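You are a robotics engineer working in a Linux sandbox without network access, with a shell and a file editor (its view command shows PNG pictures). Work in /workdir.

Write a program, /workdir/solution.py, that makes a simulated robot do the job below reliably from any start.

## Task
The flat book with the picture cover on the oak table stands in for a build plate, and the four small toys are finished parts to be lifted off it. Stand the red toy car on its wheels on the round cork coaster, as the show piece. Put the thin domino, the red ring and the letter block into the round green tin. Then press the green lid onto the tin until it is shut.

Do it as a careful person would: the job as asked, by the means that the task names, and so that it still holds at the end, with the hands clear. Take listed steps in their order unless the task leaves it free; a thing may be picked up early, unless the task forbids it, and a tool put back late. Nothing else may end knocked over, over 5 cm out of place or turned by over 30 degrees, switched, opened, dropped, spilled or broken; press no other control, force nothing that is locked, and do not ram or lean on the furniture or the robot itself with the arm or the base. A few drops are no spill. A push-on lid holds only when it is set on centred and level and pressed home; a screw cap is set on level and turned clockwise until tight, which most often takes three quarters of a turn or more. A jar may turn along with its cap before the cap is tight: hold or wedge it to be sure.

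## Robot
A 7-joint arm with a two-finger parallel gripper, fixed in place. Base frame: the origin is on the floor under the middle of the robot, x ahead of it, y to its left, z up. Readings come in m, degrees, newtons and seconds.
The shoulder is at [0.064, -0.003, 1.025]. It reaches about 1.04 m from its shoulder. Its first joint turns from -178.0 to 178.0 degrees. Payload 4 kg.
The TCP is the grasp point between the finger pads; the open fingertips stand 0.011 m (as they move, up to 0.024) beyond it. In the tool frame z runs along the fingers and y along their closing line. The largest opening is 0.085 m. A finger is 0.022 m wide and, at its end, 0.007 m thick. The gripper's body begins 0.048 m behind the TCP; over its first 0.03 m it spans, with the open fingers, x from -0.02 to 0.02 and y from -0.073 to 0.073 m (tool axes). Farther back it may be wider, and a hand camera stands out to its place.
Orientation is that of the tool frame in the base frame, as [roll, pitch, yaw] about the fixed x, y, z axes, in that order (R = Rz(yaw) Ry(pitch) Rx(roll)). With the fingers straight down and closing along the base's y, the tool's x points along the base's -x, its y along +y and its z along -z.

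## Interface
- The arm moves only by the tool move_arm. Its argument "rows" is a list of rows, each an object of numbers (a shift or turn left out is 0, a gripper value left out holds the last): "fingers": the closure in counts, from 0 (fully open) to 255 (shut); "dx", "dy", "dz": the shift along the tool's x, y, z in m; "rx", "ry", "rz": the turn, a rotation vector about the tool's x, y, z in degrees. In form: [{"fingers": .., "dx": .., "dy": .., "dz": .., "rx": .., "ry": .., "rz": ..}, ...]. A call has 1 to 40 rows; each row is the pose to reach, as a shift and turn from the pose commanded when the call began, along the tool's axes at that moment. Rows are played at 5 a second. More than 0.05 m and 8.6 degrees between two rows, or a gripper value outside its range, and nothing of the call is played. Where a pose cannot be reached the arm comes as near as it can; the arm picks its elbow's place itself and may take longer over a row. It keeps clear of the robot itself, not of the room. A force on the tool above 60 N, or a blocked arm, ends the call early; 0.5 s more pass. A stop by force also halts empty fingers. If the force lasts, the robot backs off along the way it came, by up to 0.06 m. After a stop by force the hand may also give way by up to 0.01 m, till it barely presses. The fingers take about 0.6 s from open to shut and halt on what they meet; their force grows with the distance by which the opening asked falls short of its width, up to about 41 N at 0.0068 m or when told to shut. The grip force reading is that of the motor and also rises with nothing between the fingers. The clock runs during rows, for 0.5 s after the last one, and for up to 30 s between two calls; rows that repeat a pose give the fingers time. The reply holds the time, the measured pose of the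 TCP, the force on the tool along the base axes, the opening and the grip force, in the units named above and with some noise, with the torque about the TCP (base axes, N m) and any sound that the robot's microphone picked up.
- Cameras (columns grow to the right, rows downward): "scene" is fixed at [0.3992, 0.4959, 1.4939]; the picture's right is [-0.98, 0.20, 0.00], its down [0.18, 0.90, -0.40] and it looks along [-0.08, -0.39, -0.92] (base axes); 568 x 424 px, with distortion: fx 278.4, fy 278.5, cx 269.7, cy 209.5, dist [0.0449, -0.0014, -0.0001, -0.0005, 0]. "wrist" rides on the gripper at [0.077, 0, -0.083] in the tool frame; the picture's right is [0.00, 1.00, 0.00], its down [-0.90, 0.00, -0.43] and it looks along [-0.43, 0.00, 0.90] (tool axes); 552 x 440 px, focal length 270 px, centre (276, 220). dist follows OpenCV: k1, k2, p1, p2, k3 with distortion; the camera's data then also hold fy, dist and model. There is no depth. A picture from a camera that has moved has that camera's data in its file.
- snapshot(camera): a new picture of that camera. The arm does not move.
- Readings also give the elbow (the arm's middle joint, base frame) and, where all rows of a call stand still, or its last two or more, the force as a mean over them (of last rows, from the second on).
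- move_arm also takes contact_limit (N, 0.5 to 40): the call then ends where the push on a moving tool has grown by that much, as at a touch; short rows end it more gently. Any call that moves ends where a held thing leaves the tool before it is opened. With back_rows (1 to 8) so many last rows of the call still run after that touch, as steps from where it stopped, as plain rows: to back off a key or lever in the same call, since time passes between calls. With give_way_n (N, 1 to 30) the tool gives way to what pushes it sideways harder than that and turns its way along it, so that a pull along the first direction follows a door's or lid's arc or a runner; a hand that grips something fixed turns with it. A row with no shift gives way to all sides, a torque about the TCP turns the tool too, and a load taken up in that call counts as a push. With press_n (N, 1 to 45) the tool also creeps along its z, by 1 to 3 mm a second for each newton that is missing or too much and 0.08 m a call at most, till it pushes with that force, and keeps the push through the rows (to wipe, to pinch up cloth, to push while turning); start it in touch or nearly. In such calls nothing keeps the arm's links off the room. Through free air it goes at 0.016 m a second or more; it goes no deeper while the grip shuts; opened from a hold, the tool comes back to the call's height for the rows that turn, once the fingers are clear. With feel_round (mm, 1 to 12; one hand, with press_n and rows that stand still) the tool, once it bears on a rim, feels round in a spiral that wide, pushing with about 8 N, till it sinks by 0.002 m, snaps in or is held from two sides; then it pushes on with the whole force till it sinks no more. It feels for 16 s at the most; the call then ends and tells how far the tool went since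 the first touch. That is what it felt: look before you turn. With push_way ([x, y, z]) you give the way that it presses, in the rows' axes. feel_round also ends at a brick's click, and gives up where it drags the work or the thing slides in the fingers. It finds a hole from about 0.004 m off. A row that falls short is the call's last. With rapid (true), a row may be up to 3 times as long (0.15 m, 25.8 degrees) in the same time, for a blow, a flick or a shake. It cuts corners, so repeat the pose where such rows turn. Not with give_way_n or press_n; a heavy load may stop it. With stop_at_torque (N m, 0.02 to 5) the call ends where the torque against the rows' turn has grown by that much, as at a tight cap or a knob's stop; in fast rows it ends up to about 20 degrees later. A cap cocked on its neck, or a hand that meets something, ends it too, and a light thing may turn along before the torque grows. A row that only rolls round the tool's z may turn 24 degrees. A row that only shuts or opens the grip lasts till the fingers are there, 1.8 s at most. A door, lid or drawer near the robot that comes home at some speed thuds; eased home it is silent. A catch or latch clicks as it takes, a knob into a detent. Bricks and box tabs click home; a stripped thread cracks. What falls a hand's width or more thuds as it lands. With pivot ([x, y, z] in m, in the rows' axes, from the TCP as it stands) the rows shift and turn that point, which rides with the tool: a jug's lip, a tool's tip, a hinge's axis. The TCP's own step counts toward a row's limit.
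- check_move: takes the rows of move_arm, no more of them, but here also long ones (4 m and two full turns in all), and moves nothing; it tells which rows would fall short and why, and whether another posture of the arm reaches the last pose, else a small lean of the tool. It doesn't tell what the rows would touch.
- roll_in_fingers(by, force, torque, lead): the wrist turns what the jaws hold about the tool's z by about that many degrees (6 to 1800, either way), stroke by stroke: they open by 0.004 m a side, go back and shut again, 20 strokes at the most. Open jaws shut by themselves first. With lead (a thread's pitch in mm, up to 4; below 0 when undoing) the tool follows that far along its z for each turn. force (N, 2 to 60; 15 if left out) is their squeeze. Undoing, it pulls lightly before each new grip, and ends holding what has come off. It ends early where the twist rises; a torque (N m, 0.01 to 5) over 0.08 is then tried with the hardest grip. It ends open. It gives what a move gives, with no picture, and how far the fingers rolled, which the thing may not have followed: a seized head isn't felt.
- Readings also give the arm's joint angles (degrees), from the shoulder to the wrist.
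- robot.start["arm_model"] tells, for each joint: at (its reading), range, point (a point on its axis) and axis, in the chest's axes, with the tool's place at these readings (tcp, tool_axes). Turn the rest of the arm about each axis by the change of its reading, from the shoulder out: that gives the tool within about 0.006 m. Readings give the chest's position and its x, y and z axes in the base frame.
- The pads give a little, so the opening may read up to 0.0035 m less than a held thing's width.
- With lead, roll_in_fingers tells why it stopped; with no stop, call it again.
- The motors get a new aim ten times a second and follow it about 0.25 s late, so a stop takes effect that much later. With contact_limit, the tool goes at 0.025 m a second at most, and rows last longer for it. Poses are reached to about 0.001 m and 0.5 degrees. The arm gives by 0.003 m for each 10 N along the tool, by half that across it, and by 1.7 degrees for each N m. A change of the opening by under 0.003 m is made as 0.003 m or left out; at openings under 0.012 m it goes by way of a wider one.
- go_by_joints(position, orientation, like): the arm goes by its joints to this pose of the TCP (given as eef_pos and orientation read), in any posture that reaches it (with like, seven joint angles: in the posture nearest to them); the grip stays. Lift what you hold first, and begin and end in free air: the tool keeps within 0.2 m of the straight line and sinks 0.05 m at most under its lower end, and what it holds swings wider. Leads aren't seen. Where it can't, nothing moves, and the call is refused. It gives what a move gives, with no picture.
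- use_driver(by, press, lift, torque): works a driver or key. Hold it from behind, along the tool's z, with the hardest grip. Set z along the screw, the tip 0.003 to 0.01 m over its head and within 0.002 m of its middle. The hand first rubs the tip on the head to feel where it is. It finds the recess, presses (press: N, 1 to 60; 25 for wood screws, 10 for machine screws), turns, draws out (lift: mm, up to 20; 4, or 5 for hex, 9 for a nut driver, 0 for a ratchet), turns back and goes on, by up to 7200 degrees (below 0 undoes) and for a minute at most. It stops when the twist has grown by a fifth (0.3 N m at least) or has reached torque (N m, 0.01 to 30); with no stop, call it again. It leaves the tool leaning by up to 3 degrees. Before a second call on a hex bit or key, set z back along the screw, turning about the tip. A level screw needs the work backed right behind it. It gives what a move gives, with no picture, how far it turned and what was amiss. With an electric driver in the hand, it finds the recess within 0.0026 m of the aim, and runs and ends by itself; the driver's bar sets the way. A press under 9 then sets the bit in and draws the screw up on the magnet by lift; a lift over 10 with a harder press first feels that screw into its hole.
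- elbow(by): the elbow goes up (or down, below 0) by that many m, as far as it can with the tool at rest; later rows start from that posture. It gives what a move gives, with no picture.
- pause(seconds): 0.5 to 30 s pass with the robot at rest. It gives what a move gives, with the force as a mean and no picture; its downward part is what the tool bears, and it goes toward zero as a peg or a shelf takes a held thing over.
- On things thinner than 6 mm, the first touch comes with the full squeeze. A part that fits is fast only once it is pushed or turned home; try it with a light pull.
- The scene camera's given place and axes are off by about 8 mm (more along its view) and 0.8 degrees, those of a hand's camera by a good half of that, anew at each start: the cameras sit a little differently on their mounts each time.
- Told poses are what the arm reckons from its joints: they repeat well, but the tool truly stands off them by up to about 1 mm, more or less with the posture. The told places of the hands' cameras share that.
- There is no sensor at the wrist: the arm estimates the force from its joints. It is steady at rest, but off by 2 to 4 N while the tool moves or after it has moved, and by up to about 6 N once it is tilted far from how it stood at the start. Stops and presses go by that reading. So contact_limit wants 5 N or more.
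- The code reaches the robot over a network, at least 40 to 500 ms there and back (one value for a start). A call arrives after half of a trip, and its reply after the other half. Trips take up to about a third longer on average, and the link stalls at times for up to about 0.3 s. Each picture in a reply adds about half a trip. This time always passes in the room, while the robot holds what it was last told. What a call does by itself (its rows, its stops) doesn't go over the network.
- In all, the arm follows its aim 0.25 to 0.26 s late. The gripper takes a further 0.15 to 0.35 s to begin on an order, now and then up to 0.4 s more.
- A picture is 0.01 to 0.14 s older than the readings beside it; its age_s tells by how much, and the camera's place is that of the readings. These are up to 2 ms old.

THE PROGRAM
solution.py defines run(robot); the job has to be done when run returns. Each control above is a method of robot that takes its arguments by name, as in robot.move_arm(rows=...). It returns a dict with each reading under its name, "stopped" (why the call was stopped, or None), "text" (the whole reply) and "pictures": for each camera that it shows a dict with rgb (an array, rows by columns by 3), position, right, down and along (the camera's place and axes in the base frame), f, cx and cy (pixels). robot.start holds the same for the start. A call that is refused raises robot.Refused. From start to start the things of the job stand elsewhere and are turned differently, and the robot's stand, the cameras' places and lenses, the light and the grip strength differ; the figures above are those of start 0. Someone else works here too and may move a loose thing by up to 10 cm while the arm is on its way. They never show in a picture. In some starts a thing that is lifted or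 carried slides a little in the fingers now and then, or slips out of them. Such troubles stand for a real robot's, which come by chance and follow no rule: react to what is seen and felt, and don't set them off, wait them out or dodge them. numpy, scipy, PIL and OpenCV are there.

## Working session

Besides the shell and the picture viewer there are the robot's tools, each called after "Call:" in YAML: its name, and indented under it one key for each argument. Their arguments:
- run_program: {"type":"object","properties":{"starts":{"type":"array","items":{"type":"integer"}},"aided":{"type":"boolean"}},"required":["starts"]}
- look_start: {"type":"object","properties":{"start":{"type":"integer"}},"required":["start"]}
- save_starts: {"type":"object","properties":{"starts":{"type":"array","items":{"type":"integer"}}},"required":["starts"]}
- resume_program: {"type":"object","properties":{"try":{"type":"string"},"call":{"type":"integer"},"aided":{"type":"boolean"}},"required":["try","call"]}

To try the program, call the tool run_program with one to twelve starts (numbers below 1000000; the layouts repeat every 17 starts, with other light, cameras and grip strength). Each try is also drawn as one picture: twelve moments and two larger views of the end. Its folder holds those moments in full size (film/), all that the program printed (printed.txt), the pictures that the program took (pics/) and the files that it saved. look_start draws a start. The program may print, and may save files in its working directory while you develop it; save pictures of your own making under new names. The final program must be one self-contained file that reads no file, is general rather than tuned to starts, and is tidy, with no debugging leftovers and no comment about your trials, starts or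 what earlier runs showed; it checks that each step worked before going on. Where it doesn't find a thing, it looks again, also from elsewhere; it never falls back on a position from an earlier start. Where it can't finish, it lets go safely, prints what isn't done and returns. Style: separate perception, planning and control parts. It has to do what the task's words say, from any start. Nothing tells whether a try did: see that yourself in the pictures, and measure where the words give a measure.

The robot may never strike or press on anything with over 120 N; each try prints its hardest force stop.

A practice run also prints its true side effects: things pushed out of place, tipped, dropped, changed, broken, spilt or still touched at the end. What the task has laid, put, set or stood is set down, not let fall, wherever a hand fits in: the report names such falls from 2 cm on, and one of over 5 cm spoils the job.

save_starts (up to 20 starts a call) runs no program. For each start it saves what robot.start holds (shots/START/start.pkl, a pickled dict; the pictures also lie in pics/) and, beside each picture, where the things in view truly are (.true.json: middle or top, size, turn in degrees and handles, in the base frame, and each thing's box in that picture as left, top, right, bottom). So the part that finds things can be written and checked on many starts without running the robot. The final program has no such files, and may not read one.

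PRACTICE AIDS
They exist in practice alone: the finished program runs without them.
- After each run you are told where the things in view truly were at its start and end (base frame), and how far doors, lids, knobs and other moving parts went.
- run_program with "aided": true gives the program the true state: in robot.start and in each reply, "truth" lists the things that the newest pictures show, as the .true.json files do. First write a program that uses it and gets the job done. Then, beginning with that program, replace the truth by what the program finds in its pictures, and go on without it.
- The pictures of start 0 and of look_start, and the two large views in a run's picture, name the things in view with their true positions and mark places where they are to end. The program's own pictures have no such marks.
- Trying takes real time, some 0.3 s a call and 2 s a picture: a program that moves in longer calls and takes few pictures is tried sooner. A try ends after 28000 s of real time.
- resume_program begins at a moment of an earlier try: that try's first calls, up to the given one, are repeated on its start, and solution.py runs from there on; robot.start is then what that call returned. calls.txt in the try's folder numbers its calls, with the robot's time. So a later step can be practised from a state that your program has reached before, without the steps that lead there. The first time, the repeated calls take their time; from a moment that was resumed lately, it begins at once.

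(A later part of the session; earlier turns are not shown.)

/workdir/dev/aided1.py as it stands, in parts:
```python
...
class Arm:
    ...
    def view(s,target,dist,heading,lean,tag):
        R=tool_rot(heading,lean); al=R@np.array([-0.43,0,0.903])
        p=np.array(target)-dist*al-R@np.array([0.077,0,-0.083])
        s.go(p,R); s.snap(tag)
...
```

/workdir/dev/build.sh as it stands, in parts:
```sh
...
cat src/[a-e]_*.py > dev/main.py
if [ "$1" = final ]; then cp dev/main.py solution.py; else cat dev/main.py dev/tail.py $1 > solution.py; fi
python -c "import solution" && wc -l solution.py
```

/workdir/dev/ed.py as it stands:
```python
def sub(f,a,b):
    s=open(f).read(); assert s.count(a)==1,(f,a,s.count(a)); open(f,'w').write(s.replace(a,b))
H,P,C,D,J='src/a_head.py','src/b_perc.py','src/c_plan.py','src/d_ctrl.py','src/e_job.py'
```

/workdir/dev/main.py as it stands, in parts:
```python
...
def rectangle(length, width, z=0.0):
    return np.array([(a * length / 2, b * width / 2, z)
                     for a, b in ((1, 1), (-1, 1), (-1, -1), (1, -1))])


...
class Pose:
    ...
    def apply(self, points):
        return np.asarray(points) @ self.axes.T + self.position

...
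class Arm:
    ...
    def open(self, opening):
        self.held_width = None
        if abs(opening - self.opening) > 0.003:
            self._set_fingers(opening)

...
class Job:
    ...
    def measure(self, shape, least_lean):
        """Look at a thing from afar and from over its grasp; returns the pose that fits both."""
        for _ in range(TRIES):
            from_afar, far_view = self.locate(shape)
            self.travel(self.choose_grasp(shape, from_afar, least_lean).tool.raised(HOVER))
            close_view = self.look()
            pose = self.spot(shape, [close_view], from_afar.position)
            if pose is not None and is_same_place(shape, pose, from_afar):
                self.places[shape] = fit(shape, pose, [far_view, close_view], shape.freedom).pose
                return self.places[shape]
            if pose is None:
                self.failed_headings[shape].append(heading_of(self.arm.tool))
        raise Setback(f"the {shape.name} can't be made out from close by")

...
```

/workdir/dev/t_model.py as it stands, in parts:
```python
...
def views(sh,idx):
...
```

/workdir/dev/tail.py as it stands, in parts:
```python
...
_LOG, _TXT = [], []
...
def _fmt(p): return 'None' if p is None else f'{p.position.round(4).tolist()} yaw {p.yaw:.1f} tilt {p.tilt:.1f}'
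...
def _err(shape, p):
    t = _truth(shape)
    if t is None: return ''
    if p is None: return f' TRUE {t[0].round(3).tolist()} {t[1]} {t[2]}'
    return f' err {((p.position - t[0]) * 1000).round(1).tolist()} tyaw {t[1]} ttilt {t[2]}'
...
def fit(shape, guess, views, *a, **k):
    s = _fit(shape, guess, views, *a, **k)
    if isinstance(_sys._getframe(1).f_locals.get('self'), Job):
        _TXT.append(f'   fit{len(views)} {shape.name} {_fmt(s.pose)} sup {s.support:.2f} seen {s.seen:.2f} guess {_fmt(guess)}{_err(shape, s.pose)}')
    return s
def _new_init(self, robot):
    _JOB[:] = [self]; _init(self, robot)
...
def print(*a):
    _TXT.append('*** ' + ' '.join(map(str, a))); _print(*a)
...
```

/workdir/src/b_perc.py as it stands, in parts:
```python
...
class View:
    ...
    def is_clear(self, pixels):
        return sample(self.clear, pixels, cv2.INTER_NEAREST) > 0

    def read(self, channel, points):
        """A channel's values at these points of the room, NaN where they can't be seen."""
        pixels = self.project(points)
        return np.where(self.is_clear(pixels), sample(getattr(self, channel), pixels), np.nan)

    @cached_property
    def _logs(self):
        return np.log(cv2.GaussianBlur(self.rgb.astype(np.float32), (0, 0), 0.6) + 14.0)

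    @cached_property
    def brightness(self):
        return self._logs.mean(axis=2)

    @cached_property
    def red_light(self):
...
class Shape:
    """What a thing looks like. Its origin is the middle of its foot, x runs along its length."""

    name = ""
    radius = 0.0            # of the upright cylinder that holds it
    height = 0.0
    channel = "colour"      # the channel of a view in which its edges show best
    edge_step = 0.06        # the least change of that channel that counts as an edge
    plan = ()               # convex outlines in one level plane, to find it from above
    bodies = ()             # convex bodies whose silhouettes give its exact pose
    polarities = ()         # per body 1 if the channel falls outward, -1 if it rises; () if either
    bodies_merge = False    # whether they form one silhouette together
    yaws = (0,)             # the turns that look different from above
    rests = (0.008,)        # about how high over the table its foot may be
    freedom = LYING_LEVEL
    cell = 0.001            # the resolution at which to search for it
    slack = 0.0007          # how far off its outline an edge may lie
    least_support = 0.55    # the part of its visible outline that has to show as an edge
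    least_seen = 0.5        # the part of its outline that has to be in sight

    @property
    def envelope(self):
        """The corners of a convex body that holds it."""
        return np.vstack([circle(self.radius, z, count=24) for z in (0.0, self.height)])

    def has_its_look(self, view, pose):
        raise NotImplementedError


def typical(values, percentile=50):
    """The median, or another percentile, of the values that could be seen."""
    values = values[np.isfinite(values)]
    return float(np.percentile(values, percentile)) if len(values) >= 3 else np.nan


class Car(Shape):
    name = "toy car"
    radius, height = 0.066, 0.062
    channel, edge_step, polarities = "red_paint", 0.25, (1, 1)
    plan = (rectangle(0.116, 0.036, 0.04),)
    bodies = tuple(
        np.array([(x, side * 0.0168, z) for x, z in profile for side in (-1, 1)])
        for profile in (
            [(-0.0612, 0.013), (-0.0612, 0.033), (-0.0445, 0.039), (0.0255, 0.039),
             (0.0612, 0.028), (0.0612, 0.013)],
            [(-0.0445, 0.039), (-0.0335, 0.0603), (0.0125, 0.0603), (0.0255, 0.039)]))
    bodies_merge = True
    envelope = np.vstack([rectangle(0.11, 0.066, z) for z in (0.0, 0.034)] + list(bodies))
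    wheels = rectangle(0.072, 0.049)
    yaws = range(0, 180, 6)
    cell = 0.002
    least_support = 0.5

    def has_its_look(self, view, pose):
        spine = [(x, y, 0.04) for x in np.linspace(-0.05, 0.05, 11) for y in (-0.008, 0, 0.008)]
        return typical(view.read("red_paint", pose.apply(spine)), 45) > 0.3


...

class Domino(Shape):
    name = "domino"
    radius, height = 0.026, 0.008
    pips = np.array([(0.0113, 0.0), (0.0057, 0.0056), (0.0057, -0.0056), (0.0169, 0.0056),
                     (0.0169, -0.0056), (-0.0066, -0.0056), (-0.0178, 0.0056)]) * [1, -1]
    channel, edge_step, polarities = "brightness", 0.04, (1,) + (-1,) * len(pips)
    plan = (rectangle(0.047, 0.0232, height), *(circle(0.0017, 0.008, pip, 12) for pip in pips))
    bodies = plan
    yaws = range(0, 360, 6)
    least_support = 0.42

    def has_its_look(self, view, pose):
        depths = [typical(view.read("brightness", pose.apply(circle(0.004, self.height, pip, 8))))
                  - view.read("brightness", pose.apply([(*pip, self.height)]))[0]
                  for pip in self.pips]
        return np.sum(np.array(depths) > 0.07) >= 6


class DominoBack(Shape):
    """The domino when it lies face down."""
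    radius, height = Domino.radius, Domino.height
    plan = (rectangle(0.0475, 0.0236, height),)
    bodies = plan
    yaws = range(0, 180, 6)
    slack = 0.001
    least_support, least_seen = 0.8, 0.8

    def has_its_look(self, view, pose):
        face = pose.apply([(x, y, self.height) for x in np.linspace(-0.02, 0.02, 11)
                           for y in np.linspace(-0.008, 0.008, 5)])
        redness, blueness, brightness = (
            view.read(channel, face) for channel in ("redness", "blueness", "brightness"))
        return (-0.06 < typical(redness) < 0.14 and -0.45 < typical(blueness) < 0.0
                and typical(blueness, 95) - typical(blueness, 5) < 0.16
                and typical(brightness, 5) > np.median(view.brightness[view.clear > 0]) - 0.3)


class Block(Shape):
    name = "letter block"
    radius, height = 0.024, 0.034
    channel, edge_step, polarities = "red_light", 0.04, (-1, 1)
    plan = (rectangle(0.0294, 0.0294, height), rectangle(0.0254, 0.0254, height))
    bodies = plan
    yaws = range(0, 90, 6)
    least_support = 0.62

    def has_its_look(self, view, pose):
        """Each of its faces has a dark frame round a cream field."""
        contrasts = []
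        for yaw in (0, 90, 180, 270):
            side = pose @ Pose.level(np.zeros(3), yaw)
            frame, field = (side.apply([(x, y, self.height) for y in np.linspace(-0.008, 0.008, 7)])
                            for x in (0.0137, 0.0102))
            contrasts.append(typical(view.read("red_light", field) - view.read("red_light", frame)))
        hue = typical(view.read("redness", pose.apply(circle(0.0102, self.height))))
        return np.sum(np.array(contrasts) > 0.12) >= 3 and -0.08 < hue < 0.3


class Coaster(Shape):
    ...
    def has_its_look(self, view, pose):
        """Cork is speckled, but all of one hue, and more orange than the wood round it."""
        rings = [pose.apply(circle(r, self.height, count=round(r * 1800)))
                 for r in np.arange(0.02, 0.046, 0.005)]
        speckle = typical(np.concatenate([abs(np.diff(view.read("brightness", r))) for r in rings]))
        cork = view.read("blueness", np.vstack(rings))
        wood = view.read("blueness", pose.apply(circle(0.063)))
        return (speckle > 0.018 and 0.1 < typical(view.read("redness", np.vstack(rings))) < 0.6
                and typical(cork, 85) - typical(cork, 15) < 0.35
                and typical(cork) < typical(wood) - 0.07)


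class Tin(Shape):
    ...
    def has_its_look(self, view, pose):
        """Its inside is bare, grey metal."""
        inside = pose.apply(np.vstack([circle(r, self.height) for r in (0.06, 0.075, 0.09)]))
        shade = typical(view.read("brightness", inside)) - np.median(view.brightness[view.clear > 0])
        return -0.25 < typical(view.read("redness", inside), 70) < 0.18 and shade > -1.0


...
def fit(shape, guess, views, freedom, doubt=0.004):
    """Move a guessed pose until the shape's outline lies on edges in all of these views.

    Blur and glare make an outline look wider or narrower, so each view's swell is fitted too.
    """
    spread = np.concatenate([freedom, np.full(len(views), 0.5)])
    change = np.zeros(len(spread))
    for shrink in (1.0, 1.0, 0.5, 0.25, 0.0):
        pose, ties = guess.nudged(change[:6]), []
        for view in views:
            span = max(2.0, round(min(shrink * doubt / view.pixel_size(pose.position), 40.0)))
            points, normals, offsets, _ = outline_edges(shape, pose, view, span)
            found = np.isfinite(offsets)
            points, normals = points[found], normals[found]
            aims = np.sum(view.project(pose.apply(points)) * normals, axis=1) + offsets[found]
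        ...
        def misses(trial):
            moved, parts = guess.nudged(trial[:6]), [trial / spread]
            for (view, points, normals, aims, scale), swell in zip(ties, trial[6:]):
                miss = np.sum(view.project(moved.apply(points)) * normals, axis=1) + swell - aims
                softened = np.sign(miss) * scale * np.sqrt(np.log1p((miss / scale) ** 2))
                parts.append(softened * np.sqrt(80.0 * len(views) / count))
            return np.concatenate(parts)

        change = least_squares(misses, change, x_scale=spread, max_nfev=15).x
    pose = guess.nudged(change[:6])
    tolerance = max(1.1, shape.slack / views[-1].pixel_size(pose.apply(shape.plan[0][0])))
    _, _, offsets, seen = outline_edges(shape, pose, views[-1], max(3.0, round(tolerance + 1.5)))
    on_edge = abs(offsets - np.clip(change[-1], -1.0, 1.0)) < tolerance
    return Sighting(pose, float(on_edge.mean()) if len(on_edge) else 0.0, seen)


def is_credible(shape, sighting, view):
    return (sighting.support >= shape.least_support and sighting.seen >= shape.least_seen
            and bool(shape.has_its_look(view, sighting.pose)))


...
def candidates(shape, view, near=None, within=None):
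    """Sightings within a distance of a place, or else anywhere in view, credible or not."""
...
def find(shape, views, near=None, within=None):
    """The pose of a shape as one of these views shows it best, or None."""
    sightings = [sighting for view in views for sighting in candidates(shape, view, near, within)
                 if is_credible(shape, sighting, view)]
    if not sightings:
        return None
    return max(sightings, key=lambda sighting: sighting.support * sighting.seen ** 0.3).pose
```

```bash
cd /workdir; python - <<'E'
import pickle,numpy as np
np.set_printoptions(suppress=True,linewidth=200)
R=pickle.load(open('dev/feat3.pkl','rb'))
for r in R:
    s,se,red,bl,sp,db,bs=r[3]
    if not r[1] and s>0.72 and -0.08<red<0.16 and -0.47<bl<0.05 and sp<0.45: print(r[0],np.round(r[3],2))
E
```

```text
007_start16:30 [ 0.8   0.96  0.01 -0.11  0.12 -1.99  0.16]
008_start1:14 [ 0.91  1.    0.08 -0.3   0.41 -0.78  1.04]
008_start11:50 [ 0.73  1.    0.14 -0.29  0.21  0.3   0.2 ]
008_start11:66 [ 0.83  1.   -0.02  0.02  0.19 -2.01  0.17]
008_start11:68 [ 0.73  1.    0.15 -0.4   0.07 -0.08  0.19]
008_start11:86 [ 0.81  0.86 -0.01 -0.21  0.21 -1.12  0.49]
008_start11:120 [ 0.97  1.   -0.07 -0.09  0.27 -0.54  0.28]
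008_start11:120 [ 0.73  0.86  0.01 -0.23  0.23 -1.07  0.51]
008_start11:134 [ 0.73  1.   -0.06 -0.03  0.08 -0.74  0.43]
008_start11:134 [ 0.78  1.    0.   -0.09  0.03 -0.27  0.7 ]
008_start11:136 [ 0.72  1.    0.15 -0.4   0.06 -0.07  0.23]
008_start11:136 [ 0.76  1.   -0.07 -0.26  0.21 -0.84  1.07]
008_start12:6 [ 0.8   0.82  0.   -0.08  0.03 -0.92  0.09]
008_start12:32 [ 0.79  1.    0.04 -0.11  0.07 -2.03  0.1 ]
008_start13:24 [ 0.86  1.    0.04 -0.18  0.36  0.24  0.52]
008_start13:26 [ 0.81  1.    0.   -0.05  0.24  0.29  0.43]
008_start14:40 [ 0.78  1.   -0.03 -0.07  0.1  -2.05  0.05]
008_start19:6 [ 0.88  0.73  0.04 -0.12  0.12 -0.83  0.26]
008_start19:14 [ 0.79  1.    0.14 -0.41  0.45 -0.92  0.94]
008_start19:32 [ 0.87  1.    0.06 -0.17  0.13 -1.91  0.11]
008_start19:38 [ 0.8   0.73  0.08 -0.22  0.09 -1.14  0.35]
008_start19:48 [ 0.82  0.83  0.06 -0.21  0.07 -1.29  0.31]
008_start20:4 [ 0.82  1.    0.13 -0.31  0.37 -0.24  0.91]
008_start20:40 [ 0.83  0.9   0.05 -0.16  0.14 -2.    0.12]
008_start21:4 [ 0.88  1.    0.09 -0.31  0.41  0.26  1.  ]
008_start21:40 [ 0.91  1.    0.15 -0.3   0.33 -1.93  0.06]
008_start22:4 [ 0.8   1.    0.07 -0.25  0.37  0.17  0.85]
008_start22:28 [ 0.8   1.   -0.01 -0.09  0.08 -1.29  0.33]
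008_start22:62 [ 0.88  1.   -0.   -0.09  0.08 -1.31  0.3 ]
008_start22:62 [ 0.78  1.    0.01 -0.1   0.15 -1.79  0.7 ]
008_start22:62 [ 0.92  1.    0.02 -0.12  0.16 -2.02  0.22]
008_start22:96 [ 0.88  1.   -0.   -0.09  0.08 -1.3   0.35]
008_start22:112 [ 0.73  1.    0.   -0.13  0.25 -0.09  0.94]
008_start9:30 [ 0.72  1.   -0.01 -0.04  0.08 -2.1   0.04]
```

```bash
cd /workdir; python - <<'E'
import sys,re; sys.path.insert(0,'dev')
from ed import *
s=open(P).read()
a=s.index("class DominoBack(Shape):"); b=s.index("class Block(Shape):"); back=s[a:b]; s=s[:a]+s[b:]
s=s.replace("class Domino(Shape):",'''class DominoBack(Shape):
    """The domino when it lies face down: a plain, cream oblong."""
    radius, height = 0.026, 0.008
    plan = (rectangle(0.0475, 0.0236, height),)
    bodies = plan
    yaws = range(0, 180, 6)
    slack = 0.001
    least_support, least_seen = 0.82, 0.8

    def has_its_look(self, view, pose):
        face = pose.apply([(x, y, self.height) for x in np.linspace(-0.02, 0.02, 11)
                           for y in np.linspace(-0.008, 0.008, 5)])
        redness, blueness, brightness = (
            view.read(channel, face) for channel in ("redness", "blueness", "brightness"))
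        return (-0.06 < typical(redness) < 0.14 and -0.45 < typical(blueness) < 0.02
                and spread(blueness) < 0.17 and spread(brightness) < 0.3
                and typical(brightness, 5) > view.usual_brightness - 0.3)


class Domino(Shape):''')
open(P,'w').write(s)
sub(P,'''    name = "domino"
    radius, height = 0.026, 0.008
''','''    name = "domino"
    radius, height = DominoBack.radius, DominoBack.height
    other_looks = (DominoBack(),)
''')
sub(P,'''    yaws = (0,)             #''','''    other_looks = ()        # the shapes that it shows when it lies otherwise
    yaws = (0,)             #''')
sub(P,'''class Car(Shape):''','''def spread(values):
    return typical(values, 85) - typical(values, 15)


class Car(Shape):''')
sub(P,"and typical(cork, 85) - typical(cork, 15) < 0.35\n                and typical(cork) <","and spread(cork) < 0.35 and typical(cork) <")
sub(P,'''    @cached_property
    def red_light(self):''','''    @property
    def usual_brightness(self):
        return float(np.median(self.brightness[self.clear > 0]))

    @cached_property
    def red_light(self):''')
sub(P,'''typical(view.read("brightness", inside)) - np.median(view.brightness[view.clear > 0])''','''typical(view.read("brightness", inside)) - view.usual_brightness''')
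sub(P,'''    sightings = [sighting for view in views for sighting in candidates(shape, view, near, within)
                 if is_credible(shape, sighting, view)]
    if not sightings:
        return None
    return max(sightings, key=lambda sighting: sighting.support * sighting.seen ** 0.3).pose
''','''    for look in (shape, *shape.other_looks):
        sightings = [sighting for view in views for sighting in candidates(look, view, near, within)
                     if is_credible(look, sighting, view)]
        if sightings:
            return max(sightings, key=lambda sighting: sighting.support * sighting.seen ** 0.3).pose
    return None


def refine(shape, pose, views):
    """The pose near this one that fits all of these views at once."""
    for look in (shape, *shape.other_looks):
        sighting = fit(look, pose, views, look.freedom)
        if is_credible(look, sighting, views[-1]):
            return sighting.pose
    return pose
''')
s=open(P).read().replace("spread = np.concatenate([freedom","leeway = np.concatenate([freedom").replace("np.zeros(len(spread))","np.zeros(len(leeway))").replace("[trial / spread]","[trial / leeway]").replace("x_scale=spread","x_scale=leeway"); open(P,'w').write(s)
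sub(J,"fit(shape, pose, [far_view, close_view], shape.freedom).pose","refine(shape, pose, [far_view, close_view])")
sub('dev/tail.py',"def _new_init","""_refine = refine
def refine(shape, pose, views):
    p = _refine(shape, pose, views); _TXT.append(f'   fit2 {shape.name} {_fmt(p)} {"UNREFINED" if p is pose else ""}{_err(shape, p)}')
    return p
def _new_init""")
E
tail -24 runs/008_start12/calls.txt | tr '\n' ';'; grep -A8 "PIC.*pick:lid>has_moved" runs/008_start12/log.txt | cut -c1-110
```

```text
117 207.4 s snapshot;118 209.1 s move_arm;119 210.0 s move_arm;120 212.8 s move_arm;121 214.7 s move_arm;122 214.8 s snapshot;123 216.4 s move_arm;124 218.0 s move_arm;125 219.6 s move_arm;126 223.3 s move_arm;127 223.3 s snapshot;128 225.2 s move_arm;129 229.3 s move_arm;130 231.9 s move_arm;131 234.4 s move_arm;132 235.8 s move_arm;133 237.1 s move_arm;134 238.6 s move_arm;135 239.8 s move_arm;136 239.9 s snapshot;137 243.9 s move_arm;138 244.0 s snapshot;139 245.5 s move_arm;140 248.4 s move_arm;PIC 30 shut_tin>pick:lid>has_moved:lid
   find lid [0.7699, 0.1098, 0.7602] yaw 0.1 tilt 0.7 err [-0.1, -0.2, 0.2] tyaw 90.0 ttilt 0 (0.1s)
 216.4 shut_tin>pick:lid n2  p=[0.7687, 0.1092, 0.8036] h=8.7 t=5.5 F=[0.0, 0.8, 3.7] w=0.02 ['mean force: [-0
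 218.0 shut_tin>pick:lid n5  p=[0.7695, 0.1082, 0.8326] h=8.7 t=5.4 F=[0.2, 0.6, -3.2] w=0.02 
 219.6 shut_tin>travel n5  p=[0.7693, 0.1085, 0.906] h=8.7 t=5.2 F=[-0.6, 1.1, -1.5] w=0.02 
 223.3 shut_tin>travel n16  p=[0.5053, -0.0731, 0.91] h=-9.0 t=4.7 F=[1.0, 1.8, -1.7] w=0.02 
PIC 31 shut_tin>regard_load
   fit1 lid [0.5061, -0.0736, 0.866] yaw -7.7 tilt 0.2 sup 1.00 seen 0.69 guess [0.5063, -0.0732, 0.8674] yaw 
 225.2 shut_tin>lower n6 contact_limit=8 p=[0.5059, -0.0727, 0.8897] h=-9.5 t=4.8 F=[-0.8, 2.2, -0.4] w=0.02 
```

```bash
cd /workdir && ls && wc -l src/*.py && cat dev/build.sh && cat src/a_head.py src/b_perc.py
```

```text
dev
pics
runs
shots
solution.py
src
start0
  132 src/a_head.py
  537 src/b_perc.py
  266 src/c_plan.py
  124 src/d_ctrl.py
  340 src/e_job.py
 1399 total
#!/bin/bash
cd /workdir
cat src/[a-e]_*.py > dev/main.py
if [ "$1" = final ]; then cp dev/main.py solution.py; else cat dev/main.py dev/tail.py $1 > solution.py; fi
python -c "import solution" && wc -l solution.py
"""Stand the toy car on the coaster, put the other toys into the tin and press the lid on.

The file has four parts: perception (pictures to poses), planning (poses to hand poses and
paths), control (the arm's calls) and the job, which ties them together and checks each step.
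Lengths are in metres, angles in degrees, and poses in the robot's base frame.
"""

import itertools
import re
from contextlib import suppress
from dataclasses import dataclass, replace
from functools import cached_property, partial

import cv2
import numpy as np
from scipy import fft, ndimage
from scipy.optimize import least_squares
from scipy.spatial.transform import Rotation

# ======================================================================================
# Geometry
# ======================================================================================

UP = np.array([0.0, 0.0, 1.0])
TABLE_TOP = 0.76
FULL_OPENING = 0.085


def bearing(vector):
    """The direction of a vector seen from above."""
    return float(np.degrees(np.arctan2(vector[1], vector[0])))


def level_vector(heading):
    return np.array([np.cos(np.radians(heading)), np.sin(np.radians(heading)), 0.0])


def level_distance(a, b):
    return float(np.hypot(a[0] - b[0], a[1] - b[1]))


def wrapped(angle, period=360.0):
    return (angle + period / 2) % period - period / 2


def at_height(point, z):
    return np.array([point[0], point[1], z])


def turn(axis, angle):
    return Rotation.from_euler(axis, angle, degrees=True).as_matrix()


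def circle(radius, z=0.0, centre=(0.0, 0.0), count=72):
    angles = np.linspace(0.0, 2 * np.pi, count, endpoint=False)
    return np.column_stack([centre[0] + radius * np.cos(angles),
                            centre[1] + radius * np.sin(angles), np.full(count, z)])


def rectangle(length, width, z=0.0):
    return np.array([(a * length / 2, b * width / 2, z)
                     for a, b in ((1, 1), (-1, 1), (-1, -1), (1, -1))])


def fingertip_reach(opening):
    """How far the fingertips stand beyond the TCP: they swing forward as they shut."""
    swing = 0.0376 - (FULL_OPENING - opening) / 2
    return 0.011 + 0.92 * (np.sqrt(0.0571 ** 2 - swing ** 2) - 0.043)


def finger_parts(opening):
    """The corners of the convex bodies that enclose the fingers, in the tool's frame."""
    gap, tip = opening / 2, fingertip_reach(opening)
    pad = [(0.0125, gap - 0.001, tip + 0.001), (0.0125, gap + 0.009, tip + 0.001),
           (0.0125, gap - 0.001, tip - 0.04), (0.0125, gap + 0.017, tip - 0.035)]
    links = [(0.016, gap - 0.003, tip - 0.036), (0.016, gap + 0.036, tip - 0.045),
             (0.02, 0.0, -0.05), (0.02, 0.075, -0.06), (0.02, 0.0, -0.08)]
    return [np.array([(face * x, side * y, z) for x, y, z in part for face in (-1, 1)])
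            for part in (pad, links) for side in (-1, 1)]


@dataclass(frozen=True, eq=False)
class Pose:
    position: np.ndarray
    axes: np.ndarray

    @classmethod
    def level(cls, position, yaw=0.0):
        return cls(np.array(position, float), turn("z", yaw))

    @classmethod
    def of_tool(cls, readings):
        axes = Rotation.from_euler("xyz", readings["orientation"], degrees=True).as_matrix()
        return cls(np.array(readings["eef_pos"], float), axes)

    @classmethod
    def of_camera(cls, picture):
        axes = np.column_stack([picture["right"], picture["down"], picture["along"]])
        return cls(np.array(picture["position"], float), Rotation.from_matrix(axes).as_matrix())

    @property
    def yaw(self):
        return bearing(self.axes[:, 0])

    @property
    def tilt(self):
        return float(np.degrees(np.arccos(min(1.0, abs(self.axes[2, 2])))))

    def apply(self, points):
        return np.asarray(points) @ self.axes.T + self.position

    def inverse(self):
        return Pose(-self.axes.T @ self.position, self.axes.T)

    def shifted(self, shift):
        return Pose(self.position + shift, self.axes)

    def raised(self, by):
        return self.shifted(by * UP)

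    def angle_to(self, other):
        return float(np.degrees(Rotation.from_matrix(self.axes.T @ other.axes).magnitude()))

    def nudged(self, change):
        """Shifted by change[:3] and turned about its origin by change[3:] (radians)."""
        return Pose(self.position + change[:3],
                    Rotation.from_rotvec(change[3:]).as_matrix() @ self.axes)

    def __matmul__(self, other):
        return Pose(self.apply(other.position), self.axes @ other.axes)


# ======================================================================================
# Perception
# ======================================================================================

class View:
    """A picture of the wrist camera, with the geometry to go between it and the room."""

    def __init__(self, picture, tool, opening, mount_error):
        self.rgb = np.asarray(picture["rgb"], np.uint8)
        self.told = Pose.of_camera(picture)
        self.focal = np.array([picture["f"], picture.get("fy", picture["f"])], float)
        self.middle = np.array([picture["cx"], picture["cy"]], float)
        self.fingers = [tool.apply(part) for part in finger_parts(opening)]
        self.remount(mount_error)

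    def remount(self, mount_error):
        """Take the camera to sit off its told place by this shift and turn."""
        self.camera = self.told @ Pose.level(np.zeros(3)).nudged(mount_error)
        self.clear = np.ones(self.rgb.shape[:2], np.uint8)
        for part in self.fingers:
            self.hide(part)

    def project(self, points):
        local = (np.asarray(points) - self.camera.position) @ self.camera.axes
        return local[..., :2] / np.maximum(local[..., 2:], 1e-3) * self.focal + self.middle

    def on_level(self, pixels, z):
        """Where the rays through these pixels meet the level plane at height z."""
        flat = (np.asarray(pixels, float) - self.middle) / self.focal
        rays = np.concatenate([flat, np.ones_like(flat[..., :1])], -1) @ self.camera.axes.T
        reach = (z - self.camera.position[2]) / np.minimum(rays[..., 2:], -0.05)
        return self.camera.position + reach * rays

    def field(self):
        """The middle of the part of the table that is in view, and how far that part reaches."""
        middle = self.on_level(self.middle, TABLE_TOP)
        return middle, float(np.linalg.norm(middle - self.camera.position))

    def pixel_size(self, point):
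        depth = (point - self.camera.position) @ self.camera.axes[:, 2]
        return max(depth, 0.02) / self.focal[0]

    def hide(self, points):
        """Mark what lies behind the convex body with these corners as not to be seen."""
        corners = np.clip(self.project(points), -5000, 5000).round().astype(np.int32)
        cv2.fillConvexPoly(self.clear, cv2.convexHull(corners), 0)

    def is_clear(self, pixels):
        return sample(self.clear, pixels, cv2.INTER_NEAREST) > 0

    def read(self, channel, points):
        """A channel's values at these points of the room, NaN where they can't be seen."""
        pixels = self.project(points)
        return np.where(self.is_clear(pixels), sample(getattr(self, channel), pixels), np.nan)

    @cached_property
    def _logs(self):
        return np.log(cv2.GaussianBlur(self.rgb.astype(np.float32), (0, 0), 0.6) + 14.0)

    @cached_property
    def brightness(self):
        return self._logs.mean(axis=2)

    @property
    def usual_brightness(self):
        return float(np.median(self.brightness[self.clear > 0]))

    @cached_property
    def red_light(self):
        return self._logs[..., 0].copy()

    @cached_property
    def redness(self):
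        return self._logs[..., 0] - self._logs[..., 1]

    @cached_property
    def red_paint(self):
        """From 0 on wood and paper to 1 on red paint, whatever the shading."""
        return np.clip((self.redness - 0.3) / 0.55, 0.0, 1.0)

    @cached_property
    def green_paint(self):
        return np.clip((0.15 - self.redness) / 0.5, 0.0, 1.0)

    @cached_property
    def blueness(self):
        return self._logs[..., 2] - self._logs[..., 0]

    @cached_property
    def colour(self):
        return np.dstack([self.brightness, 2.0 * self.redness, self.blueness])


def sample(image, pixels, interpolation=cv2.INTER_LINEAR):
    """An image's values at a list or a grid of pixel places; 0 outside of it."""
    grid = np.asarray(pixels, np.float32)
    if grid.ndim == 2:
        return sample(image, grid[None], interpolation)[0]
    return cv2.remap(image, np.ascontiguousarray(grid), None, interpolation)


def ray_meeting(first, first_pixels, second, second_pixels):
    """The heights at which pairs of rays come closest, and the level gaps that remain there."""
    low, high = ((first.on_level(first_pixels, z) - second.on_level(second_pixels, z))[:, :2]
                 for z in (0.0, 1.0))
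    slope = high - low
    heights = -np.sum(low * slope, axis=1) / (np.sum(slope * slope, axis=1) + 1e-12)
    return heights, low + heights[:, None] * slope


def matched_details(views):
    """For pairs of views, the pixels of details near the table's top that both show."""
    sift = cv2.SIFT_create(nfeatures=1500, contrastThreshold=0.015)
    details = []
    for view in views:
        keys, descriptors = sift.detectAndCompute(
            cv2.cvtColor(view.rgb, cv2.COLOR_RGB2GRAY),
            cv2.erode(view.clear, np.ones((15, 15), np.uint8)))
        if len(keys) >= 10:
            details.append((view, np.array([key.pt for key in keys]) - 0.25, descriptors))
    pairs = []
    for (one, one_at, one_looks), (two, two_at, two_looks) in itertools.combinations(details, 2):
        matches = [best for best, rival in cv2.BFMatcher().knnMatch(one_looks, two_looks, k=2)
                   if best.distance < 0.8 * rival.distance]
        one_at = one_at[[match.queryIdx for match in matches]]
        two_at = two_at[[match.trainIdx for match in matches]]
        heights, gaps = ray_meeting(one, one_at, two, two_at)
        sound = (np.linalg.norm(gaps, axis=1) < 0.02) & (abs(heights - TABLE_TOP) < 0.07)
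        if sound.sum() >= 8:
            pairs.append((one, one_at[sound], two, two_at[sound]))
    return pairs


def estimate_mount_error(views):
    """How the camera truly sits on the hand, as a shift and a turn from its told place.

    It is the place for which the rays to one detail from different views meet best.
    Also returns the number of matched details that it rests on.
    """
    pairs = matched_details(views)

    def misses(mount_error):
        for view in views:
            view.remount(mount_error)
        gaps = [ray_meeting(*pair)[1].ravel() / 0.001 * min(1.0, np.sqrt(40 / len(pair[1])))
                for pair in pairs]
        return np.concatenate(gaps + [mount_error[:3] / 0.004, mount_error[3:] / 0.008])

    mount_error = least_squares(misses, np.zeros(6), loss="cauchy", x_scale=0.001).x
    misses(mount_error)
    return mount_error, sum(len(pair[1]) for pair in pairs)


# How far a fit may stray from its guess: shifts along x, y, z and turns (radians) about them.
ON_TABLE = np.array([0.02, 0.02, 0.0005, 1e-4, 1e-4, 0.3])
LYING_LEVEL = np.array([0.02, 0.02, 0.006, 1e-4, 1e-4, 0.3])
ANY_POSE = np.array([0.02, 0.02, 0.01, 0.05, 0.05, 0.3])


class Shape:
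    """What a thing looks like. Its origin is the middle of its foot, x runs along its length."""

    name = ""
    radius = 0.0            # of the upright cylinder that holds it
    height = 0.0
    channel = "colour"      # the channel of a view in which its edges show best
    edge_step = 0.06        # the least change of that channel that counts as an edge
    plan = ()               # convex outlines in one level plane, to find it from above
    bodies = ()             # convex bodies whose silhouettes give its exact pose
    polarities = ()         # per body 1 if the channel falls outward, -1 if it rises; () if either
    bodies_merge = False    # whether they form one silhouette together
    other_looks = ()        # the shapes that it shows when it lies otherwise
    yaws = (0,)             # the turns that look different from above
    rests = (0.008,)        # about how high over the table its foot may be
    freedom = LYING_LEVEL
    cell = 0.001            # the resolution at which to search for it
    slack = 0.0007          # how far off its outline an edge may lie
    least_support = 0.55    # the part of its visible outline that has to show as an edge
    least_seen = 0.5        # the part of its outline that has to be in sight

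    @property
    def envelope(self):
        """The corners of a convex body that holds it."""
        return np.vstack([circle(self.radius, z, count=24) for z in (0.0, self.height)])

    def has_its_look(self, view, pose):
        raise NotImplementedError


def typical(values, percentile=50):
    """The median, or another percentile, of the values that could be seen."""
    values = values[np.isfinite(values)]
    return float(np.percentile(values, percentile)) if len(values) >= 3 else np.nan


def spread(values):
    return typical(values, 85) - typical(values, 15)


class Car(Shape):
    name = "toy car"
    radius, height = 0.066, 0.062
    channel, edge_step, polarities = "red_paint", 0.25, (1, 1)
    plan = (rectangle(0.116, 0.036, 0.04),)
    bodies = tuple(
        np.array([(x, side * 0.0168, z) for x, z in profile for side in (-1, 1)])
        for profile in (
            [(-0.0612, 0.013), (-0.0612, 0.033), (-0.0445, 0.039), (0.0255, 0.039),
             (0.0612, 0.028), (0.0612, 0.013)],
            [(-0.0445, 0.039), (-0.0335, 0.0603), (0.0125, 0.0603), (0.0255, 0.039)]))
    bodies_merge = True
    envelope = np.vstack([rectangle(0.11, 0.066, z) for z in (0.0, 0.034)] + list(bodies))
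    wheels = rectangle(0.072, 0.049)
    yaws = range(0, 180, 6)
    cell = 0.002
    least_support = 0.5

    def has_its_look(self, view, pose):
        spine = [(x, y, 0.04) for x in np.linspace(-0.05, 0.05, 11) for y in (-0.008, 0, 0.008)]
        return typical(view.read("red_paint", pose.apply(spine)), 45) > 0.3


class Ring(Shape):
    name = "red ring"
    radius, height = 0.029, 0.022
    channel, edge_step, polarities = "red_paint", 0.25, (1,)
    plan = (circle(0.0284, 0.013), circle(0.014, 0.013))
    bodies = (np.vstack([circle(0.0204 + 0.008 * np.cos(a), 0.011 + 0.0105 * np.sin(a), count=48)
                         for a in np.radians(np.arange(-75, 76, 15))]),)
    cell = 0.0015

    def has_its_look(self, view, pose):
        wall = view.read("redness", pose.apply(circle(0.022, 0.016, count=24)))
        return typical(wall, 75) > 0.6 and typical(wall, 25) > 0.25


class DominoBack(Shape):
    """The domino when it lies face down: a plain, cream oblong."""
    radius, height = 0.026, 0.008
    plan = (rectangle(0.0475, 0.0236, height),)
    bodies = plan
    yaws = range(0, 180, 6)
    slack = 0.001
    least_support, least_seen = 0.82, 0.8

    def has_its_look(self, view, pose):
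        face = pose.apply([(x, y, self.height) for x in np.linspace(-0.02, 0.02, 11)
                           for y in np.linspace(-0.008, 0.008, 5)])
        redness, blueness, brightness = (
            view.read(channel, face) for channel in ("redness", "blueness", "brightness"))
        return (-0.06 < typical(redness) < 0.14 and -0.45 < typical(blueness) < 0.02
                and spread(blueness) < 0.17 and spread(brightness) < 0.3
                and typical(brightness, 5) > view.usual_brightness - 0.3)


class Domino(Shape):
    name = "domino"
    radius, height = DominoBack.radius, DominoBack.height
    other_looks = (DominoBack(),)
    pips = np.array([(0.0113, 0.0), (0.0057, 0.0056), (0.0057, -0.0056), (0.0169, 0.0056),
                     (0.0169, -0.0056), (-0.0066, -0.0056), (-0.0178, 0.0056)]) * [1, -1]
    channel, edge_step, polarities = "brightness", 0.04, (1,) + (-1,) * len(pips)
    plan = (rectangle(0.047, 0.0232, height), *(circle(0.0017, 0.008, pip, 12) for pip in pips))
    bodies = plan
    yaws = range(0, 360, 6)
    least_support = 0.42

    def has_its_look(self, view, pose):
        depths = [typical(view.read("brightness", pose.apply(circle(0.004, self.height, pip, 8))))
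                  - view.read("brightness", pose.apply([(*pip, self.height)]))[0]
                  for pip in self.pips]
        return np.sum(np.array(depths) > 0.07) >= 6


class Block(Shape):
    name = "letter block"
    radius, height = 0.024, 0.034
    channel, edge_step, polarities = "red_light", 0.04, (-1, 1)
    plan = (rectangle(0.0294, 0.0294, height), rectangle(0.0254, 0.0254, height))
    bodies = plan
    yaws = range(0, 90, 6)
    least_support = 0.62

    def has_its_look(self, view, pose):
        """Each of its faces has a dark frame round a cream field."""
        contrasts = []
        for yaw in (0, 90, 180, 270):
            side = pose @ Pose.level(np.zeros(3), yaw)
            frame, field = (side.apply([(x, y, self.height) for y in np.linspace(-0.008, 0.008, 7)])
                            for x in (0.0137, 0.0102))
            contrasts.append(typical(view.read("red_light", field) - view.read("red_light", frame)))
        hue = typical(view.read("redness", pose.apply(circle(0.0102, self.height))))
        return np.sum(np.array(contrasts) > 0.12) >= 3 and -0.08 < hue < 0.3


class Coaster(Shape):
    name = "coaster"
    radius, height = 0.05, 0.006
    plan = (circle(radius, height),)
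    bodies = plan
    rests, freedom = (0.0,), ON_TABLE
    cell, slack = 0.002, 0.0015
    least_support, least_seen = 0.65, 0.25

    def has_its_look(self, view, pose):
        """Cork is speckled, but all of one hue, and more orange than the wood round it."""
        rings = [pose.apply(circle(r, self.height, count=round(r * 1800)))
                 for r in np.arange(0.02, 0.046, 0.005)]
        speckle = typical(np.concatenate([abs(np.diff(view.read("brightness", r))) for r in rings]))
        cork = view.read("blueness", np.vstack(rings))
        wood = view.read("blueness", pose.apply(circle(0.063)))
        return (speckle > 0.018 and 0.1 < typical(view.read("redness", np.vstack(rings))) < 0.6
                and spread(cork) < 0.35 and typical(cork) < typical(wood) - 0.07)


class Tin(Shape):
    name = "tin"
    radius, height = 0.098, 0.085
    floor, wall = 0.004, 0.003
    plan = (circle(0.0963, height),)
    bodies = plan
    rests, freedom = (0.0,), ON_TABLE
    cell, slack = 0.002, 0.0018
    least_support, least_seen = 0.62, 0.4

    def has_its_look(self, view, pose):
        """Its inside is bare, grey metal."""
        inside = pose.apply(np.vstack([circle(r, self.height) for r in (0.06, 0.075, 0.09)]))
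        shade = typical(view.read("brightness", inside)) - view.usual_brightness
        return -0.25 < typical(view.read("redness", inside), 70) < 0.18 and shade > -1.0


class Lid(Shape):
    name = "lid"
    radius, height = 0.101, 0.034
    top = 0.015
    channel, edge_step, polarities = "green_paint", 0.2, (1,)
    plan = (circle(0.1, 0.013),)
    bodies = (np.vstack([circle(r, z, count=144)
                         for r, z in ((0.1005, 0.0), (0.1005, 0.012), (0.0985, top))]),)
    seat = 0.072    # the height of its foot over the tin's, when it is on
    rests, freedom = (0.0, seat + 0.005), ANY_POSE
    cell, slack = 0.002, 0.0015
    least_seen = 0.4

    def has_its_look(self, view, pose):
        face = np.vstack([circle(r, self.top) for r in (0.04, 0.06, 0.08)])
        return typical(view.read("redness", pose.apply(face))) < -0.25


CAR, RING, DOMINO, BLOCK = Car(), Ring(), Domino(), Block()
COASTER, TIN, LID = Coaster(), Tin(), Lid()


@dataclass(frozen=True, eq=False)
class Sighting:
    pose: Pose
    support: float   # the part of the visible outline that shows as an edge
    seen: float      # the part of the outline that is in sight


def walk_outline(corners, spacing):
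    """Points along a convex hull in a plane: corner pairs, the mix between them, and normals."""
    order = cv2.convexHull(corners.astype(np.float32), returnPoints=False).ravel()
    following = np.roll(order, -1)
    sides = corners[following] - corners[order]
    lengths = np.linalg.norm(sides, axis=1) + 1e-9
    ends = np.cumsum(lengths)
    count = int(np.clip(ends[-1] / spacing, 6, 400))
    way = (np.arange(count) + 0.5) * ends[-1] / count
    side = np.searchsorted(ends, way)
    mix = (1.0 - (ends[side] - way) / lengths[side])[:, None]
    normals = sides[side][:, ::-1] * [1, -1] / lengths[side, None]
    return order[side], following[side], mix, normals


def silhouette(shape, pose, view):
    """Points of a shape (in its own frame) that lie on its outline, and their pixel normals."""
    corners = [view.project(pose.apply(body)) for body in shape.bodies]
    points, normals = [], []
    for index, body in enumerate(shape.bodies):
        start, end, mix, outward = walk_outline(corners[index], 2.5)
        along = body[start] * (1 - mix) + body[end] * mix
        outside = np.ones(len(along), bool)
        if shape.bodies_merge:
            probes = view.project(pose.apply(along)) + outward
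            for other in corners[:index] + corners[index + 1:]:
                hull = cv2.convexHull(other.astype(np.float32))
                outside &= [cv2.pointPolygonTest(hull, tuple(p), False) < 0 for p in probes]
        points.append(along[outside])
        normals.append(outward[outside] * (shape.polarities[index] if shape.polarities else 1))
    return np.vstack(points), np.vstack(normals)


def edge_offsets(shape, view, pixels, normals, span):
    """How far along each normal the likeliest edge lies, in pixels; NaN where there is none."""
    steps = np.arange(-span - 1.5, span + 1.6, 0.5)
    lines = pixels[:, None] + steps[None, :, None] * normals[:, None]
    across = normals[:, None, ::-1] * [1, -1]
    profile = np.atleast_3d(sum(sample(getattr(view, shape.channel), lines + side * across)
                                for side in (-1, 0, 1)) / 3)
    change = profile[:, :-4] - profile[:, 4:]
    strength = change[..., 0] if shape.polarities else np.linalg.norm(change, axis=2)
    clear = view.is_clear(lines)
    before, middle, after = strength[:, :-2], strength[:, 1:-1], strength[:, 2:]
    is_edge = (middle >= before) & (middle > after) & (middle > shape.edge_step)
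    is_edge &= clear[:, :-6] & clear[:, 6:]
    places = steps[3:-3]
    merit = np.where(is_edge, middle * np.exp(-0.5 * (places / (0.7 * span)) ** 2), 0.0)
    rows, best = np.arange(len(pixels)), merit.argmax(axis=1)
    bend = (before - 2 * middle + after)[rows, best]
    fine = 0.25 * (before - after)[rows, best] / np.minimum(bend, -1e-6)
    return np.where(is_edge[rows, best], places[best] + fine, np.nan)


def outline_edges(shape, pose, view, span):
    """The outline's points in sight, their normals, their edges' offsets, and the part in sight."""
    points, normals = silhouette(shape, pose, view)
    pixels = view.project(pose.apply(points))
    seen = view.is_clear(pixels - 2 * normals) & view.is_clear(pixels + 2 * normals)
    offsets = edge_offsets(shape, view, pixels, normals, span)
    return points[seen], normals[seen], offsets[seen], seen.mean()


def fit(shape, guess, views, freedom, doubt=0.004):
    """Move a guessed pose until the shape's outline lies on edges in all of these views.

    Blur and glare make an outline look wider or narrower, so each view's swell is fitted too.
    """
    leeway = np.concatenate([freedom, np.full(len(views), 0.5)])
    change = np.zeros(len(leeway))
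    for shrink in (1.0, 1.0, 0.5, 0.25, 0.0):
        pose, ties = guess.nudged(change[:6]), []
        for view in views:
            span = max(2.0, round(min(shrink * doubt / view.pixel_size(pose.position), 40.0)))
            points, normals, offsets, _ = outline_edges(shape, pose, view, span)
            found = np.isfinite(offsets)
            points, normals = points[found], normals[found]
            aims = np.sum(view.project(pose.apply(points)) * normals, axis=1) + offsets[found]
            ties.append((view, points, normals, aims, 0.3 * span))
        count = sum(len(tie[1]) for tie in ties)
        if count < 10:
            break

        def misses(trial):
            moved, parts = guess.nudged(trial[:6]), [trial / leeway]
            for (view, points, normals, aims, scale), swell in zip(ties, trial[6:]):
                miss = np.sum(view.project(moved.apply(points)) * normals, axis=1) + swell - aims
                softened = np.sign(miss) * scale * np.sqrt(np.log1p((miss / scale) ** 2))
                parts.append(softened * np.sqrt(80.0 * len(views) / count))
            return np.concatenate(parts)

        change = least_squares(misses, change, x_scale=leeway, max_nfev=15).x
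    pose = guess.nudged(change[:6])
    tolerance = max(1.1, shape.slack / views[-1].pixel_size(pose.apply(shape.plan[0][0])))
    _, _, offsets, seen = outline_edges(shape, pose, views[-1], max(3.0, round(tolerance + 1.5)))
    on_edge = abs(offsets - np.clip(change[-1], -1.0, 1.0)) < tolerance
    return Sighting(pose, float(on_edge.mean()) if len(on_edge) else 0.0, seen)


def is_credible(shape, sighting, view):
    return (sighting.support >= shape.least_support and sighting.seen >= shape.least_seen
            and bool(shape.has_its_look(view, sighting.pose)))


def edge_directions(image, edge_step):
    """Per pixel a complex number with twice the edge's direction, of size 1 at a clear edge."""
    image = cv2.GaussianBlur(image, (0, 0), 0.7)
    slope = np.atleast_3d(cv2.Sobel(image, cv2.CV_32F, 1, 0) + 1j * cv2.Sobel(image, cv2.CV_32F, 0, 1))
    return (slope ** 2).sum(axis=2) / ((abs(slope) ** 2).sum(axis=2) + (2.5 * edge_step) ** 2)


def plan_template(shape, yaw, size):
    """The shape's plan as edge directions round pixel (0, 0), and the weight of each pixel."""
    directions, weights = np.zeros((size, size), np.complex64), np.zeros((size, size), np.float32)
    for outline in shape.plan:
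        corners = (outline @ turn("z", yaw).T)[:, :2] / shape.cell
        start, end, mix, normals = walk_outline(corners, 0.7)
        columns, rows = (corners[start] * (1 - mix) + corners[end] * mix).round().astype(int).T
        np.add.at(directions, (rows, columns), (normals[:, 0] + 1j * normals[:, 1]) ** 2)
        np.add.at(weights, (rows, columns), 1.0)
    return directions / weights.sum(), weights / weights.sum()


def propose(shape, view, foot, within, count=3):
    """Rough poses within a distance of foot, where the plan matches the view seen from above."""
    size = fft.next_fast_len(int(2 * (within + shape.radius) / shape.cell) + 4)
    offsets = np.stack(np.meshgrid(*[(np.arange(size) - size // 2) * shape.cell] * 2), axis=-1)
    plane = np.dstack([offsets + foot[:2], np.full((size, size), foot[2] + shape.plan[0][0, 2])])
    pixels = view.project(plane)
    clear = cv2.erode(view.is_clear(pixels).astype(np.uint8), np.ones((5, 5))).astype(np.float32)
    field = edge_directions(sample(getattr(view, shape.channel), pixels), shape.edge_step)
    field, clear = fft.fft2((field * clear).astype(np.complex64)), fft.rfft2(clear)
    best, best_yaw = np.zeros((size, size)), np.zeros((size, size))
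    for yaw in shape.yaws:
        directions, weights = plan_template(shape, yaw, size)
        match = fft.ifft2(field * fft.fft2(directions).conj()).real
        seen = fft.irfft2(clear * fft.rfft2(weights).conj(), (size, size))
        score = np.where(seen > 0.8 * shape.least_seen, match / np.sqrt(np.maximum(seen, 0.1)), 0.0)
        best_yaw[score > best] = yaw
        best = np.maximum(best, score)
    best[np.linalg.norm(offsets, axis=-1) > within] = 0.0
    is_peak = (best == ndimage.maximum_filter(best, int(0.02 / shape.cell))) & (best > 0.15)
    peaks = sorted(zip(*np.nonzero(is_peak)), key=lambda peak: -best[peak])
    return [Pose.level(at_height(plane[peak], foot[2]), best_yaw[peak]) for peak in peaks[:count]]


def candidates(shape, view, near=None, within=None):
    """Sightings within a distance of a place, or else anywhere in view, credible or not."""
    if near is None:
        near, within = view.field()
    guesses = [guess for rest in shape.rests
               for guess in propose(shape, view, at_height(near, TABLE_TOP + rest), within)]
    if shape is CAR:
        guesses += [guess @ Pose.level(np.zeros(3), 180) for guess in guesses]
    doubt = 0.012 if shape in (CAR, LID) else 2.5 * shape.cell
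    return [fit(shape, guess, [view], shape.freedom, doubt) for guess in guesses]


def find(shape, views, near=None, within=None):
    """The pose of a shape as one of these views shows it best, or None."""
    for look in (shape, *shape.other_looks):
        sightings = [sighting for view in views for sighting in candidates(look, view, near, within)
                     if is_credible(look, sighting, view)]
        if sightings:
            return max(sightings, key=lambda sighting: sighting.support * sighting.seen ** 0.3).pose
    return None


def refine(shape, pose, views):
    """The pose near this one that fits all of these views at once."""
    for look in (shape, *shape.other_looks):
        sighting = fit(look, pose, views, look.freedom)
        if is_credible(look, sighting, views[-1]):
            return sighting.pose
    return pose
```

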